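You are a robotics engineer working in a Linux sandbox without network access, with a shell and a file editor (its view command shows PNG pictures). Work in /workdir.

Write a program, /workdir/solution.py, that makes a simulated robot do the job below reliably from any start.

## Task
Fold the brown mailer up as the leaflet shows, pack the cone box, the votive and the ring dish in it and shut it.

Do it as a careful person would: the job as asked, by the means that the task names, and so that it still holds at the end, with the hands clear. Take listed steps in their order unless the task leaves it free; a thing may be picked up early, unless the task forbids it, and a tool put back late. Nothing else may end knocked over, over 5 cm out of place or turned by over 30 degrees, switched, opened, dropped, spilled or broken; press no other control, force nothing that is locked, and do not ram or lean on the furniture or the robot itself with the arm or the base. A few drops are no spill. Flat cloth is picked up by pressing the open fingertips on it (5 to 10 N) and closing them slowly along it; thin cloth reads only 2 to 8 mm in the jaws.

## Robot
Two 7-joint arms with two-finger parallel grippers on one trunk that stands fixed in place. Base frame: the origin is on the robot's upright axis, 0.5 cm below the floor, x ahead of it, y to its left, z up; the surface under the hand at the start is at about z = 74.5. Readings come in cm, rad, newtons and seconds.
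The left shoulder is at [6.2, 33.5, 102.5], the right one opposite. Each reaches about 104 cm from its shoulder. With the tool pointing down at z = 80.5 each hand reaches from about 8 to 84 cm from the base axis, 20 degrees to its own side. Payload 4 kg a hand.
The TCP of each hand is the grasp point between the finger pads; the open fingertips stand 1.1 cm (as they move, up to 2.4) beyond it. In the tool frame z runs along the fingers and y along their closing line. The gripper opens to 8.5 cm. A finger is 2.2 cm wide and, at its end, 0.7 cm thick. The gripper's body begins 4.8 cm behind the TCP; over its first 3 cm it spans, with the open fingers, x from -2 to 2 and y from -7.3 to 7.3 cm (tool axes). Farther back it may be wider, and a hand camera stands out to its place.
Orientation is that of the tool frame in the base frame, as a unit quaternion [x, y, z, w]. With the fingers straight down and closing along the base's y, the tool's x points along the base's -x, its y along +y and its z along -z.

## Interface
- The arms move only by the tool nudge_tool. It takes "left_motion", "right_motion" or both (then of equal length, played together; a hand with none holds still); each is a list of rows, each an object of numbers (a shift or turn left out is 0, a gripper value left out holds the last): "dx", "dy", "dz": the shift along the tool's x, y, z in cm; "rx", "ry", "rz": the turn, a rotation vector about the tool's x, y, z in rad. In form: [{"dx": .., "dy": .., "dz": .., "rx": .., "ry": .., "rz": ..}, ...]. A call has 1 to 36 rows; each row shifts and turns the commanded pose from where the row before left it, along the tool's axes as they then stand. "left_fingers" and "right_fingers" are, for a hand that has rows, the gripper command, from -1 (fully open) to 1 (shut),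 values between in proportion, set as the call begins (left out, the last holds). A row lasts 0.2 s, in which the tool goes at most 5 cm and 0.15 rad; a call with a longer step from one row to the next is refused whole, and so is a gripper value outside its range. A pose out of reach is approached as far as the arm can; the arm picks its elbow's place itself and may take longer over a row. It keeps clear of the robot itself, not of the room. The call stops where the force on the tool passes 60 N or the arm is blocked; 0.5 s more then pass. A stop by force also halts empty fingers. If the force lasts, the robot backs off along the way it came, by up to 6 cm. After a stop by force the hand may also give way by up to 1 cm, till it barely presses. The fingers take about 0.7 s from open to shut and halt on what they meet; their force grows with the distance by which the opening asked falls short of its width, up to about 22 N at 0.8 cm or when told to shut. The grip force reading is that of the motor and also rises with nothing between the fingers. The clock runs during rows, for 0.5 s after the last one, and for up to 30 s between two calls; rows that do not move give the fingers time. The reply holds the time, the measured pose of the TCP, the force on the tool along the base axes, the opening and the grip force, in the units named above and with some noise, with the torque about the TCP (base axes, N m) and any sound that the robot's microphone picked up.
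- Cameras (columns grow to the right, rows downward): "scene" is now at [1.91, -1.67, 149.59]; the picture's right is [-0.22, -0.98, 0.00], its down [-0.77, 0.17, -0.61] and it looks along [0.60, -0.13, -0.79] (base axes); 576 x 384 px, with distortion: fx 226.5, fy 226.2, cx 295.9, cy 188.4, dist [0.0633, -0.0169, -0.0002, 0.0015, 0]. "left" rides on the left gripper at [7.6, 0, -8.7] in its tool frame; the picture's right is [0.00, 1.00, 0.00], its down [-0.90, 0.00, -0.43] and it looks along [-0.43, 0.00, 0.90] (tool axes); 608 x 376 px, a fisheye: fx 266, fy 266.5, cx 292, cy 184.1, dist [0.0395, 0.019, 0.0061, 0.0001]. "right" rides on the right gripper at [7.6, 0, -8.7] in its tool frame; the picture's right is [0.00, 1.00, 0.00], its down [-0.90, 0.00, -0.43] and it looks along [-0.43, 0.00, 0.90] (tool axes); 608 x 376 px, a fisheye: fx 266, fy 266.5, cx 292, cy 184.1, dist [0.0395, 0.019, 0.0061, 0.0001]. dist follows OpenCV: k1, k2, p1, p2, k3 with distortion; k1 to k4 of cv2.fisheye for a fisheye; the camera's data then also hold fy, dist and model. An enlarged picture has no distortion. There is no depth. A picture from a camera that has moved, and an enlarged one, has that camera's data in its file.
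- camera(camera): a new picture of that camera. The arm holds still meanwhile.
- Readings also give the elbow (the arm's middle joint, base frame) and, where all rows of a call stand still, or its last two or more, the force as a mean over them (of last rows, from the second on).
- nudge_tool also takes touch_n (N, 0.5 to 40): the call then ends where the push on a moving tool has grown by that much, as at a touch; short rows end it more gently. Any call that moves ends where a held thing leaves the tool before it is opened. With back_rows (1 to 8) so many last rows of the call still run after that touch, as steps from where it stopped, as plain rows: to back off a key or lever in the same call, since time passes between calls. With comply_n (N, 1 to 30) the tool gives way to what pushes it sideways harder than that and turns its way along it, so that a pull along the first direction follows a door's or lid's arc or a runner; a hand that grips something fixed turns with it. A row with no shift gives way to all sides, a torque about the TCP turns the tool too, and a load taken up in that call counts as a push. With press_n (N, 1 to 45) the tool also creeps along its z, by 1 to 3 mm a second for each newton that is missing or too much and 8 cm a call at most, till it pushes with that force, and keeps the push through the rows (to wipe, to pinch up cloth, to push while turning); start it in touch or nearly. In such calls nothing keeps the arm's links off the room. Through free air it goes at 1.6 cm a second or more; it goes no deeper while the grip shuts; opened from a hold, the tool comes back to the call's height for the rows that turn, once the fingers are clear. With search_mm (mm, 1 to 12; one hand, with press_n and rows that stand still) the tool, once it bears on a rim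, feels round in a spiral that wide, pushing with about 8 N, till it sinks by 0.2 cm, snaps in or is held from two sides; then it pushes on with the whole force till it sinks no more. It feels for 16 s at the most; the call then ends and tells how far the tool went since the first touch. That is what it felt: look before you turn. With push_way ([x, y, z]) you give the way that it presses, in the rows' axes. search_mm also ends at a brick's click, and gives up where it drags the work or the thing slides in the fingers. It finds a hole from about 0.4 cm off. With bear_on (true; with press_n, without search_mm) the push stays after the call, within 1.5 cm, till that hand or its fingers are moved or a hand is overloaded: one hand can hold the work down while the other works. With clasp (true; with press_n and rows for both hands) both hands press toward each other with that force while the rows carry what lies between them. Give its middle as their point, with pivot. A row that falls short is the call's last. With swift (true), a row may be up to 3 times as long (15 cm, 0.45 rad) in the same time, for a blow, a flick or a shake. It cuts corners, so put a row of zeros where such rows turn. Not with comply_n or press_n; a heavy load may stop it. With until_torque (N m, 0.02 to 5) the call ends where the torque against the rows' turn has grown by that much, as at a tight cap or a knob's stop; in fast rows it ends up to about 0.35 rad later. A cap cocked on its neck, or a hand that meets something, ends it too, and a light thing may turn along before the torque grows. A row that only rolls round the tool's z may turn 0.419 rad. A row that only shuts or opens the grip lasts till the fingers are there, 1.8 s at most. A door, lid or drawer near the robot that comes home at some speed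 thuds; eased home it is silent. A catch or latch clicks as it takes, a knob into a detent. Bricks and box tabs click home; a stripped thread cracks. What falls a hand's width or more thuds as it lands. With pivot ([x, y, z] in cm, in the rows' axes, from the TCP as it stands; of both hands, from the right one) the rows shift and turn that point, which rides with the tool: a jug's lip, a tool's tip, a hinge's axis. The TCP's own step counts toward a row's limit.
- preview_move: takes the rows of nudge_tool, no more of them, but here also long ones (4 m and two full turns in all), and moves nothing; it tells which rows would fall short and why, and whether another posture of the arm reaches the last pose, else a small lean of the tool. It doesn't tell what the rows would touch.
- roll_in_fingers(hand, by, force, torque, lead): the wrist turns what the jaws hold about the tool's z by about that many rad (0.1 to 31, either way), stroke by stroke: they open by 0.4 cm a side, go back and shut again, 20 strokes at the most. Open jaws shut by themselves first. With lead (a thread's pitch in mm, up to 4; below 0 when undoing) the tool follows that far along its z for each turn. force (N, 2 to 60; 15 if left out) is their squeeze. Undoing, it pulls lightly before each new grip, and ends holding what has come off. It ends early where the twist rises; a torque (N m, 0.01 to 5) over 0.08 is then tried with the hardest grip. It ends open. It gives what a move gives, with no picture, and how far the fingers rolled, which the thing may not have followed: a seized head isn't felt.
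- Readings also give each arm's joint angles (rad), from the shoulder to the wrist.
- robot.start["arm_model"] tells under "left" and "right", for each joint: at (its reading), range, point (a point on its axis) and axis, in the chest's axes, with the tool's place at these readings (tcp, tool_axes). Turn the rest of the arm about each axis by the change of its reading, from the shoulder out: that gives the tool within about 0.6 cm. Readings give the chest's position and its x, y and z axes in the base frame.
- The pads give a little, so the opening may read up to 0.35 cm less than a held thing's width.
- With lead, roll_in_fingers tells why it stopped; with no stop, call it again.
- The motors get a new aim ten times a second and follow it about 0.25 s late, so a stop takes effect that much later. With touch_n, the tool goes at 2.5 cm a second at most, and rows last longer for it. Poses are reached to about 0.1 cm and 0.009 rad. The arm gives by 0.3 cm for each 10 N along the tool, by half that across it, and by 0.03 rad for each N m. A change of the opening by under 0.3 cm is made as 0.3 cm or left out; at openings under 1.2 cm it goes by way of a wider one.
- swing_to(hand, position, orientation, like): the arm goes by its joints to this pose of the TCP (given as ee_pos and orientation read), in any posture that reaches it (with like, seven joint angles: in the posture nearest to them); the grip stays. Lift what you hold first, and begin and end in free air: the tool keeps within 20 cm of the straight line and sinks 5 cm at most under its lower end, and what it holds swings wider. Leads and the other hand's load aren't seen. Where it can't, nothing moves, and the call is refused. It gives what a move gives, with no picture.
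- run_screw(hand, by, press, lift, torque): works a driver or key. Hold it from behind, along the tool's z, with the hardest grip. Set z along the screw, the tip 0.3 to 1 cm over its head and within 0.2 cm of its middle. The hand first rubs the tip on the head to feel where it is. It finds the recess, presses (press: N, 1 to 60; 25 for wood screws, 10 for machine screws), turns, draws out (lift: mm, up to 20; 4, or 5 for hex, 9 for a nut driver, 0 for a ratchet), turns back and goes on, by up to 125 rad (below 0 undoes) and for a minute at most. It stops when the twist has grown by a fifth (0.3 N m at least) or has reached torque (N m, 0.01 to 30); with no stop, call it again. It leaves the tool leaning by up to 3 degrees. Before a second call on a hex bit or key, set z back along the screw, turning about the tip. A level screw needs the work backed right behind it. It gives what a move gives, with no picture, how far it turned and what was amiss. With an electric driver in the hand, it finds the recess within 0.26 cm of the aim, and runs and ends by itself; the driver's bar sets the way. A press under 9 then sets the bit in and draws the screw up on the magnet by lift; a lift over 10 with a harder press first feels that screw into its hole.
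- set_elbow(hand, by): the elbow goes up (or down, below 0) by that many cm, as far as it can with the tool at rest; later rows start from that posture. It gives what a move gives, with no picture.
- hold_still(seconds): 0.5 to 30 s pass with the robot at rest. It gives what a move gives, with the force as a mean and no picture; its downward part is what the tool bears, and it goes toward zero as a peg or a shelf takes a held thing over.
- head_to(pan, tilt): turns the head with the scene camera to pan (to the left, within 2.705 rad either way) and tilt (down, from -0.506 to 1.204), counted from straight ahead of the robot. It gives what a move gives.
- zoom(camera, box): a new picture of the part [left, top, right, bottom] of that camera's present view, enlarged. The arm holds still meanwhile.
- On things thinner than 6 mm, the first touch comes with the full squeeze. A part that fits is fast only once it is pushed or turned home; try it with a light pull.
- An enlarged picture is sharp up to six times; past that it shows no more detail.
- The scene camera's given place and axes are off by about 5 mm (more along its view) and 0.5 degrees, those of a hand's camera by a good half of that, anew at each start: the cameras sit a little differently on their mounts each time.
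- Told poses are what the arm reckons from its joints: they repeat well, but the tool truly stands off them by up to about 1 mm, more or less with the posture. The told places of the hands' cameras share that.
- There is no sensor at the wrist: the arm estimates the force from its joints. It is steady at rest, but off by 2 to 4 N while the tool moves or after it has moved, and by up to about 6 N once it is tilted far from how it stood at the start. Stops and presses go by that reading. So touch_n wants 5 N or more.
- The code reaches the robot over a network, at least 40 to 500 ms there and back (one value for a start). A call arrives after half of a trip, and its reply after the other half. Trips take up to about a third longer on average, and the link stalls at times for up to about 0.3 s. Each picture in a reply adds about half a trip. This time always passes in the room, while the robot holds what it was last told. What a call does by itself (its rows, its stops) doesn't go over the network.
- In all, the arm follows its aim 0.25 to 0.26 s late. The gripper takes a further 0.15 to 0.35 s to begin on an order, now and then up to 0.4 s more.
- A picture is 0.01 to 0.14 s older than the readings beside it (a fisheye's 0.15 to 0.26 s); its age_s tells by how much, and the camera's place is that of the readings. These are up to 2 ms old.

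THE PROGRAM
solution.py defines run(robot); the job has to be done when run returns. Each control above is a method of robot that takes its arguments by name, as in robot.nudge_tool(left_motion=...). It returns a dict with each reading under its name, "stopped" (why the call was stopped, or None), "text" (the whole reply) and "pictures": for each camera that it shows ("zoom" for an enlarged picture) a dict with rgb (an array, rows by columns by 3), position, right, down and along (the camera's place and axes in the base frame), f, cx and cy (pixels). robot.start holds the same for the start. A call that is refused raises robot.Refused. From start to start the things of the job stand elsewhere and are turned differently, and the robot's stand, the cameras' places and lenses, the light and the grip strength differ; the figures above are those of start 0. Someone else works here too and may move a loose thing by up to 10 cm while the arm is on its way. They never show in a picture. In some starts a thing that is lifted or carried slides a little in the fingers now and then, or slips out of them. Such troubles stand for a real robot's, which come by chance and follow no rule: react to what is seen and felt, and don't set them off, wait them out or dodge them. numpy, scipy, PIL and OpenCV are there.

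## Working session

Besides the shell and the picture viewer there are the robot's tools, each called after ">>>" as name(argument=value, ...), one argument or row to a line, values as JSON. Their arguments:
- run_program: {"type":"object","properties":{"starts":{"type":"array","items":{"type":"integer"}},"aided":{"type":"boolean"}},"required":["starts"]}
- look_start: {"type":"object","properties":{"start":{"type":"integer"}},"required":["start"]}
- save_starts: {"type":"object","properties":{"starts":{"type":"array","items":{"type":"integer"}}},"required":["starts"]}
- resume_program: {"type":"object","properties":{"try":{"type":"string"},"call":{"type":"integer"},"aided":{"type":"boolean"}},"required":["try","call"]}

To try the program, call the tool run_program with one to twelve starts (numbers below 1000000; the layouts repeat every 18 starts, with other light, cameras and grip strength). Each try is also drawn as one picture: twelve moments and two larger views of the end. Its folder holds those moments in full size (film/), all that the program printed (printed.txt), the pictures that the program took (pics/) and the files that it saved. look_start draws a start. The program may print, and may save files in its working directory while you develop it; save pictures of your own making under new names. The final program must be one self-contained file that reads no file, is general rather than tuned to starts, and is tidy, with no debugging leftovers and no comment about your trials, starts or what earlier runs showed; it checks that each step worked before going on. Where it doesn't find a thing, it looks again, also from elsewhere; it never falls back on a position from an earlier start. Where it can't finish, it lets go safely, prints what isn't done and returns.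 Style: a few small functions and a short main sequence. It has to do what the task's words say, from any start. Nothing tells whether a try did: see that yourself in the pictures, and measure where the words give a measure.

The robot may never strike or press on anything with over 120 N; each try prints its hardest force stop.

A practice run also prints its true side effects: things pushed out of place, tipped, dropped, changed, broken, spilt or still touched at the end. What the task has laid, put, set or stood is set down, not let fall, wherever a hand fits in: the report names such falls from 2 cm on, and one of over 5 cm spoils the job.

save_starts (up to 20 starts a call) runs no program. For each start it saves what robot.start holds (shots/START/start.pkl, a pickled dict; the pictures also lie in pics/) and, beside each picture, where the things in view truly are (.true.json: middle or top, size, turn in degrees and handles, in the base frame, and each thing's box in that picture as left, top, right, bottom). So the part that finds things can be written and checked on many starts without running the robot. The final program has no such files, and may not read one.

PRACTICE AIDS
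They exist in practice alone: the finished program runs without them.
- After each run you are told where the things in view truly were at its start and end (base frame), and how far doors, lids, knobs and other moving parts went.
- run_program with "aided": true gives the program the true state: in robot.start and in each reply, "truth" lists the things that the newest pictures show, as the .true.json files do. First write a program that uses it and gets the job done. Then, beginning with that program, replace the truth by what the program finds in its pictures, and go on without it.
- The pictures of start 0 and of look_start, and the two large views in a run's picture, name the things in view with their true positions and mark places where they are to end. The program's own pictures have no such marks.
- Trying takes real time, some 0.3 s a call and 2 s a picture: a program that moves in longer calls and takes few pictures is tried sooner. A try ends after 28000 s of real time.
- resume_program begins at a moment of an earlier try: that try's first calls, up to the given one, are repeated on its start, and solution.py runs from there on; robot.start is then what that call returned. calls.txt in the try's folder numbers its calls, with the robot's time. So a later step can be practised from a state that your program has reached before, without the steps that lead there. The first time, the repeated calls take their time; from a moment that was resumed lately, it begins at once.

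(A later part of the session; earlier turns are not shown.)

View /workdir/tmp/a.png

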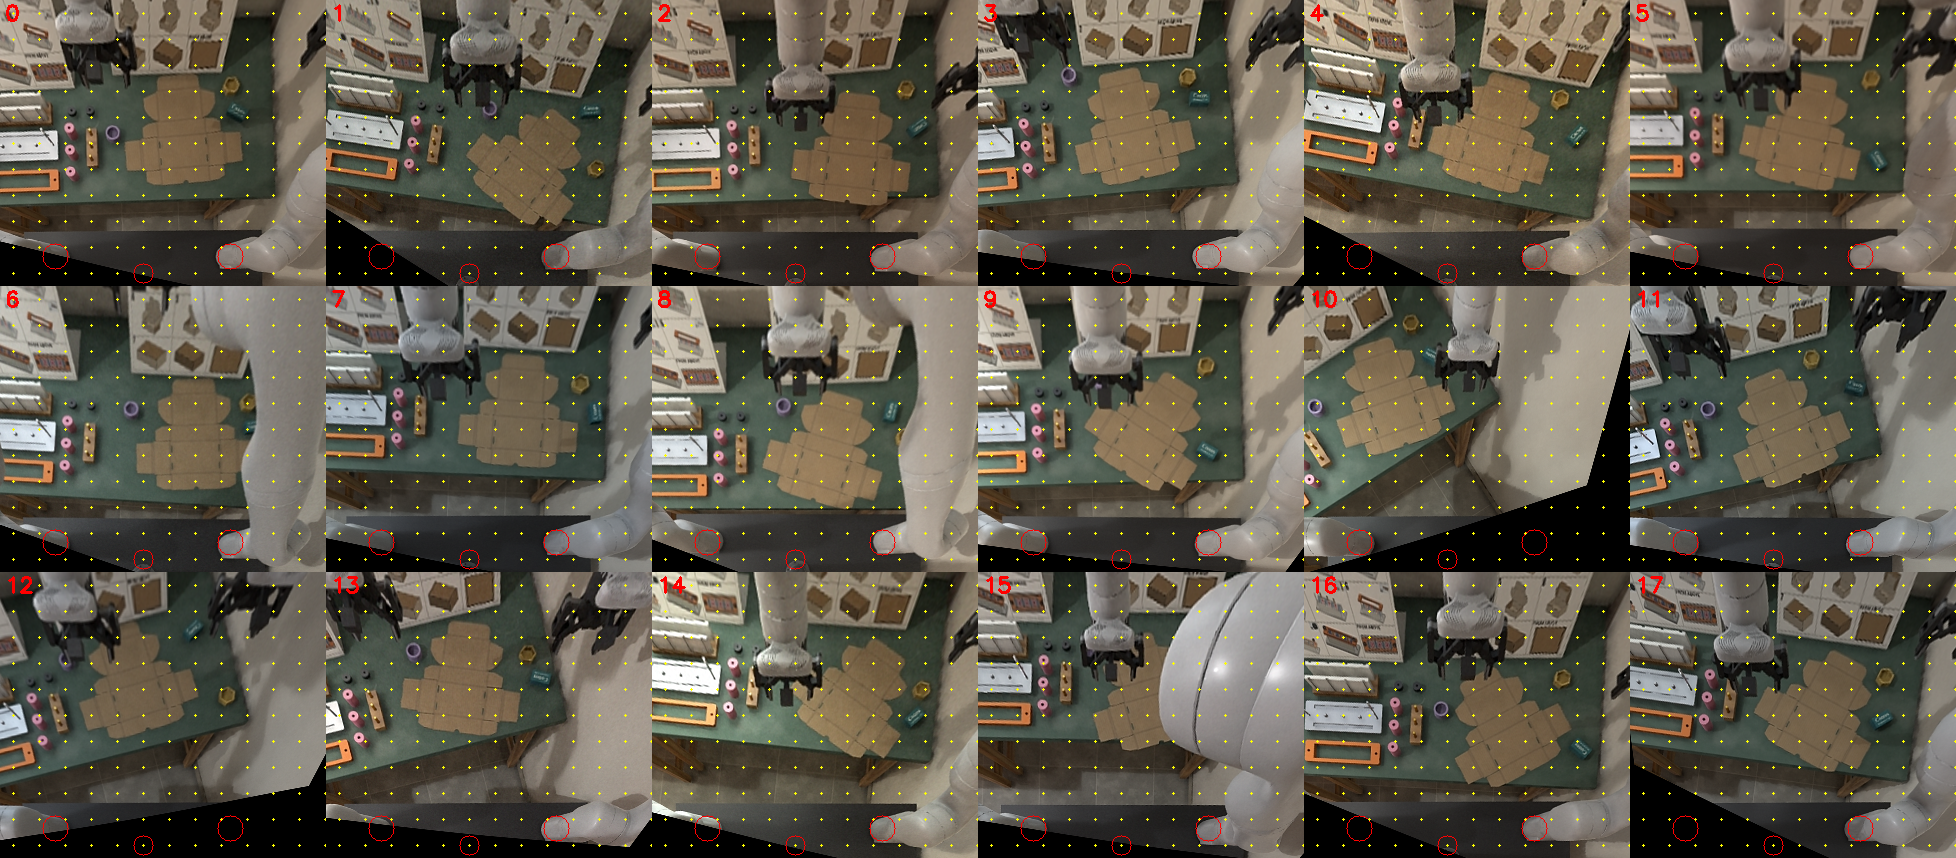

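```bash
cd /workdir; cat dev/core.py
```

```text
import cv2
import numpy as np
from scipy import ndimage
from scipy.optimize import least_squares
from scipy.spatial.distance import cdist
from scipy.spatial.transform import Rotation

X, Y, Z = np.eye(3)
SIDE = {"left": 1, "right": -1}
OTHER = {"left": "right", "right": "left"}


class Trouble(Exception):
    """A step could not be done."""


# ---------------------------------------------------------------- poses

def vec(*parts):
    return np.array(parts, float)


def turn(axis, degrees):
    """Rotation matrix about an axis of any length."""
    return Rotation.from_rotvec(np.radians(degrees) * np.asarray(axis) / max(np.linalg.norm(axis), 1e-9)).as_matrix()


def heading(way):
    return np.degrees(np.arctan2(way[1], way[0]))


def tool(spin, u=0.0, v=0.0):
    """Fingers down, spun about the vertical, with the wrist leaning toward u and v (degrees)."""
    return turn(np.cross(Z, [u, v, 0]), np.hypot(u, v)) @ turn(Z, spin) @ np.diag([-1.0, 1, -1])


def tip_offset(axes, gap, facing=None):
    """From the TCP to the middle of the fingertips, or to their working edge that faces a given way."""
    x, y, _ = (0, 0, 0) if facing is None else np.asarray(facing) @ axes
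    edge = (1.1 * np.sign(x), 0) if abs(x) > abs(y) else (0, -gap / 2 * np.sign(y))
    return axes @ vec(*edge, np.sqrt(5.75 ** 2 - (gap / 2 - 0.57) ** 2) - 3.31)


def tips_at(point, axes, gap=0.0, facing=None):
    return np.asarray(point, float) - tip_offset(axes, gap, facing), axes


def shifted(pose, way):
    return pose[0] + way, pose[1]


def in_steps(paths, step):
    """Cuts paths of equally many poses alike into steps that fit a row."""
    out = [[path[0]] for path in paths]
    for goals in list(zip(*paths))[1:]:
        legs = [(p, R, q - p, Rotation.from_matrix(R.T @ S).as_rotvec()) for (*_, (p, R)), (q, S) in zip(out, goals)]
        count = 1 + int(max(max(np.linalg.norm(d) / step, np.linalg.norm(r) / 0.12) for _, _, d, r in legs))
        for way, (p, R, d, r) in zip(out, legs):
            way += [(p + k * d, R @ Rotation.from_rotvec(k * r).as_matrix()) for k in np.arange(1, count + 1) / count]
    return out


def rows(poses):
    """Rows for nudge_tool that lead from each pose to the next."""
    steps = [np.r_[R.T @ (q - p), Rotation.from_matrix(R.T @ S).as_rotvec()] for (p, R), (q, S) in zip(poses, poses[1:])]
    return [dict(zip(("dx", "dy", "dz", "rx", "ry", "rz"), step.tolist())) for step in steps]


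# ---------------------------------------------------------------- arms

class Arm:
    """Kinematics of one arm in the base frame, for many postures at once."""

    HAND = np.array([(0, 0, -22, 4), (0, 0, -13, 4.2), (5, 2.5, -15, 2.8), (5, -2.5, -15, 2.8), (8, 0, -10, 2.2),
                     (-4, 0, -10, 2.3), (0, 4.8, -6, 2.3), (0, -4.8, -6, 2.3), (0, 0, 0, 2.4)])
    RADII = np.r_[[5.5] * 4, [5] * 4, HAND[:, 3]]

    def __init__(self, model, chest):
        self.model, self.chest = {key: np.array(value) for key, value in model.items()}, chest

    def shape(self, joints):
        """Points and axes of the joints, and the tool's position and axes."""
        R, t, points, axes = np.tile(np.eye(3), (len(joints), 1, 1)), self.chest, [], []
        for point, axis, angle in zip(self.model["point"], self.model["axis"], (joints - self.model["at"]).T):
            points.append(R @ point + t)
            axes.append(R @ axis)
            R = R @ Rotation.from_rotvec(np.outer(angle, axis)).as_matrix()
            t = points[-1] - R @ point
        return np.stack(points, 1), np.stack(axes, 1), R @ self.model["tcp"] + t, R @ self.model["tool_axes"].T

    def solve(self, pose, joints, rounds):
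        """Moves postures to a pose by the least joint motion, as the robot does; also gives what they miss it by."""
        for _ in range(rounds):
            points, axes, tcp, R = self.shape(joints)
            miss = np.hstack([(pose[0] - tcp) / 30, Rotation.from_matrix(pose[1] @ R.swapaxes(1, 2)).as_rotvec()])
            J = np.concatenate([np.cross(axes, tcp[:, None] - points) / 30, axes], 2)
            step = (J @ np.linalg.solve(J.swapaxes(1, 2) @ J + 1e-4 * np.eye(6), miss[..., None]))[..., 0]
            joints = joints + step / np.maximum(1, np.abs(step).max(1, keepdims=True) / 0.4)
        return joints, np.linalg.norm(miss, axis=1)

    def balls(self, joints):
        """Middles of balls that cover the arm and the hand."""
        points, _, tcp, R = self.shape(joints)
        limbs = [points[:, a] + k * (points[:, a + 2] - points[:, a]) for a in (1, 3) for k in (0.25, 0.5, 0.75, 1)]
        return np.concatenate([np.stack(limbs, 1), tcp[:, None] + self.HAND[:, :3] @ R.swapaxes(1, 2)], 1)

    def play(self, joints):
        """How far the joints are from their ends."""
        return np.minimum(joints - self.model["range"][:, 0], self.model["range"][:, 1] - joints).min(1)


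class Rig:
    """The robot, driven in the mailer's frame: u toward the lid, v to the left, z up from the table."""

    def __init__(self, robot):
        self.robot, self.state = robot, robot.start
        self.arms = {hand: Arm(robot.start["arm_model"][hand], vec(*robot.start["chest position"])) for hand in SIDE}
        self.origin, self.axes = np.zeros(3), np.eye(3)
        self.aim = {hand: self.reading(hand) for hand in SIDE}
        self.holder = None
        self.wall = Y, -100.0
        self.travel = 11.0

    def reading(self, hand):
        return vec(*self.state[hand + "_ee_pos"]), Rotation.from_quat(self.state[hand + "_orientation"]).as_matrix()

    def joints(self, hand):
        return np.array([self.state[hand + "_joint angles"]])

    def to_base(self, pose):
        return self.origin + self.axes @ pose[0], self.axes @ pose[1]

    def to_frame(self, pose):
        return self.axes.T @ (pose[0] - self.origin), self.axes.T @ pose[1]

    def pose(self, hand):
        return self.to_frame(self.reading(hand))

    def gap(self, hand):
        return self.state[hand + "_gripper_width"]

    def tip(self, hand, facing=None):
        position, axes = self.pose(hand)
        return position + tip_offset(axes, self.gap(hand), facing)

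    def force(self, hand):
        return self.axes.T @ self.state[hand + "_contact_force"]

    def ride(self, hand):
        """From now on the frame goes along with this hand, which holds the mailer."""
        self.holder = hand and (hand, self.tip(hand), self.pose(hand)[1][:, 1])

    def take(self, reply):
        self.state = reply
        if self.holder:
            hand, tip, across = self.holder
            self.axes = self.axes @ turn(Z, np.degrees(np.arcsin(np.cross(across, self.pose(hand)[1][:, 1])[2])))
            self.origin[:2] += (self.axes @ (self.tip(hand) - tip))[:2]

    def move_both(self, paths, step=3.0, **options):
        """Runs the hands through their poses; returns why the robot stopped early, or None."""
        ways = in_steps([[self.aim[hand], *map(self.to_base, path)] for hand, path in paths.items()], step)
        for first in range(0, len(ways[0]) - 1, 36):
            part = {hand: way[first:first + 37] for hand, way in zip(paths, ways)}
            self.take(self.robot.nudge_tool(**{hand + "_motion": rows(way) for hand, way in part.items()}, **options))
            why = "out of reach" if "out of reach" in self.state["text"] else self.state["stopped"]
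            self.aim.update({hand: self.reading(hand) if why else way[-1] for hand, way in part.items()})
            if why:
                return why
        return None

    def move(self, hand, *path, step=3.0, **options):
        """Runs one hand through its poses, going on where mere card has brushed past the fingers."""
        why = self.move_both({hand: path}, step, **options)
        for _ in range(5):
            if why and "left the tool" in why:
                path = path[np.argmin([np.linalg.norm(p - self.pose(hand)[0]) for p, _ in path]):]
                why = self.move_both({hand: path}, step, **options)
        if why:
            raise Trouble(f"the {hand} hand was stopped: {why}")

    def touch(self, hand, way, newtons=5.0, step=0.12):
        """Feels along `way`; tells whether the hand met something."""
        return "force" in (self.move_both({hand: [shifted(self.to_frame(self.aim[hand]), way)]}, step, touch_n=newtons) or "")

    def shift(self, hand, way, **options):
        self.move(hand, shifted(self.to_frame(self.aim[hand]), way), **options)

    def rise(self, hand, height=None):
        """Draws the hand straight up until its fingertips are at the travelling height."""
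        self.shift(hand, max(0.0, (height or self.travel) - self.tip(hand)[2]) * Z)
        self.aim[hand] = self.reading(hand)

    def grip(self, hand, gap):
        self.take(self.robot.nudge_tool(**{hand + "_motion": [{"dz": 0.0}], hand + "_fingers": float(1 - gap / 4.25)}))

    def bear(self, hand, newtons):
        """Presses down and keeps doing so; the frame then goes along with this hand."""
        down = self.aim[hand][1].T @ -Z
        self.take(self.robot.nudge_tool(**{hand + "_motion": [{"dz": 0.0}] * 4}, press_n=newtons, bear_on=True, push_way=down.tolist()))
        self.aim[hand] = self.reading(hand)[0] - 0.04 * newtons * Z, self.aim[hand][1]
        self.ride(hand)

    def wait(self, seconds):
        self.take(self.robot.hold_still(seconds=seconds))

    def room(self, hand, joints):
        """How far postures keep from the wall, the robot's trunk, the other arm and the joints' ends (cm)."""
        arm, other = self.arms[hand], OTHER[hand]
        balls, others = arm.balls(joints), self.arms[other].balls(self.joints(other))[0]
        x, y, z = balls.transpose(2, 0, 1)
        gaps = [balls @ self.wall[0] - self.wall[1], np.hypot(x + 2, y) - 8, np.maximum(x - 14, z - 90),
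                (cdist(balls.reshape(-1, 3), others) - Arm.RADII).min(1).reshape(x.shape) - 1]
        return np.minimum((np.min(gaps, 0) - Arm.RADII).min(1), 25 * arm.play(joints))

    def posture(self, hand, path):
        """The posture at the first pose that leaves most room on the swing there and along the path, and that room."""
        arm, now = self.arms[hand], self.joints(hand)
        poses = in_steps([[self.to_base(pose) for pose in path]], 4.0)[0]
        aim = -SIDE[hand] * np.radians(heading(poses[0][0] - arm.model["point"][1]))
        seeds = vec(aim, 0.6, 0, 1.5, 0, 0.8, 0) + np.random.default_rng(0).uniform(-1, 1, (150, 7)) * (1.2, 0.6, 1.5, 0.5, 2, 1, 3)
        first, miss = arm.solve(poses[0], np.vstack([now, seeds]), 25)
        joints = first = (first[miss < 0.01] + np.pi) % (2 * np.pi) - np.pi
        if not len(first):
            return None, -np.inf
        room = np.full(len(first), 7.0)
        for pose in poses:
            joints, miss = arm.solve(pose, joints, 2)
            room = np.minimum(room, np.where(miss < 0.04, self.room(hand, joints), -20))
        ends = np.array([self.reading(hand)[0], poses[0][0]])
        slack = max(0, 3 - self.room(hand, now)[0])
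        for k in np.linspace(0.05, 0.95, 15):
            joints = now + k * (first - now)
            tcp = arm.shape(joints)[2]
            astray = cdist(tcp, np.linspace(*ends, 20)).min(1)
            room = np.min([room, self.room(hand, joints) + slack, 4 * (tcp[:, 2] - ends[:, 2].min() + 2.5), 17 - astray], 0)
        best = np.argmax(room - 0.7 * np.abs(first[:, 2]) - 0.2 * np.abs(first - now).max(1))
        return first[best], room[best]

    def above(self, pose):
        return shifted(pose, max(0.0, self.travel - pose[0][2] - tip_offset(pose[1], 0)[2]) * Z)

    def reach(self, hand, gap, *path):
        """Brings the hand over the work to the first pose of a path, in a posture that suits the rest of it."""
        self.rise(hand)
        self.grip(hand, gap)
        joints, room = self.posture(hand, [self.above(path[0]), *path, self.above(path[-1])])
        log('   room %.1f' % room, joints)
        if room < 0:
            raise Trouble(f"the {hand} arm has no room for its next move")
        position, axes = self.to_base(self.above(path[0]))
        self.take(self.robot.swing_to(hand=hand, position=position.tolist(), like=joints.tolist(),
                                      orientation=Rotation.from_matrix(axes).as_quat().tolist()))
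        self.aim[hand] = self.reading(hand)
        if self.state["stopped"]:
            raise Trouble(f"the {hand} arm was stopped: {self.state['stopped']}")
        self.move(hand, path[0])
```

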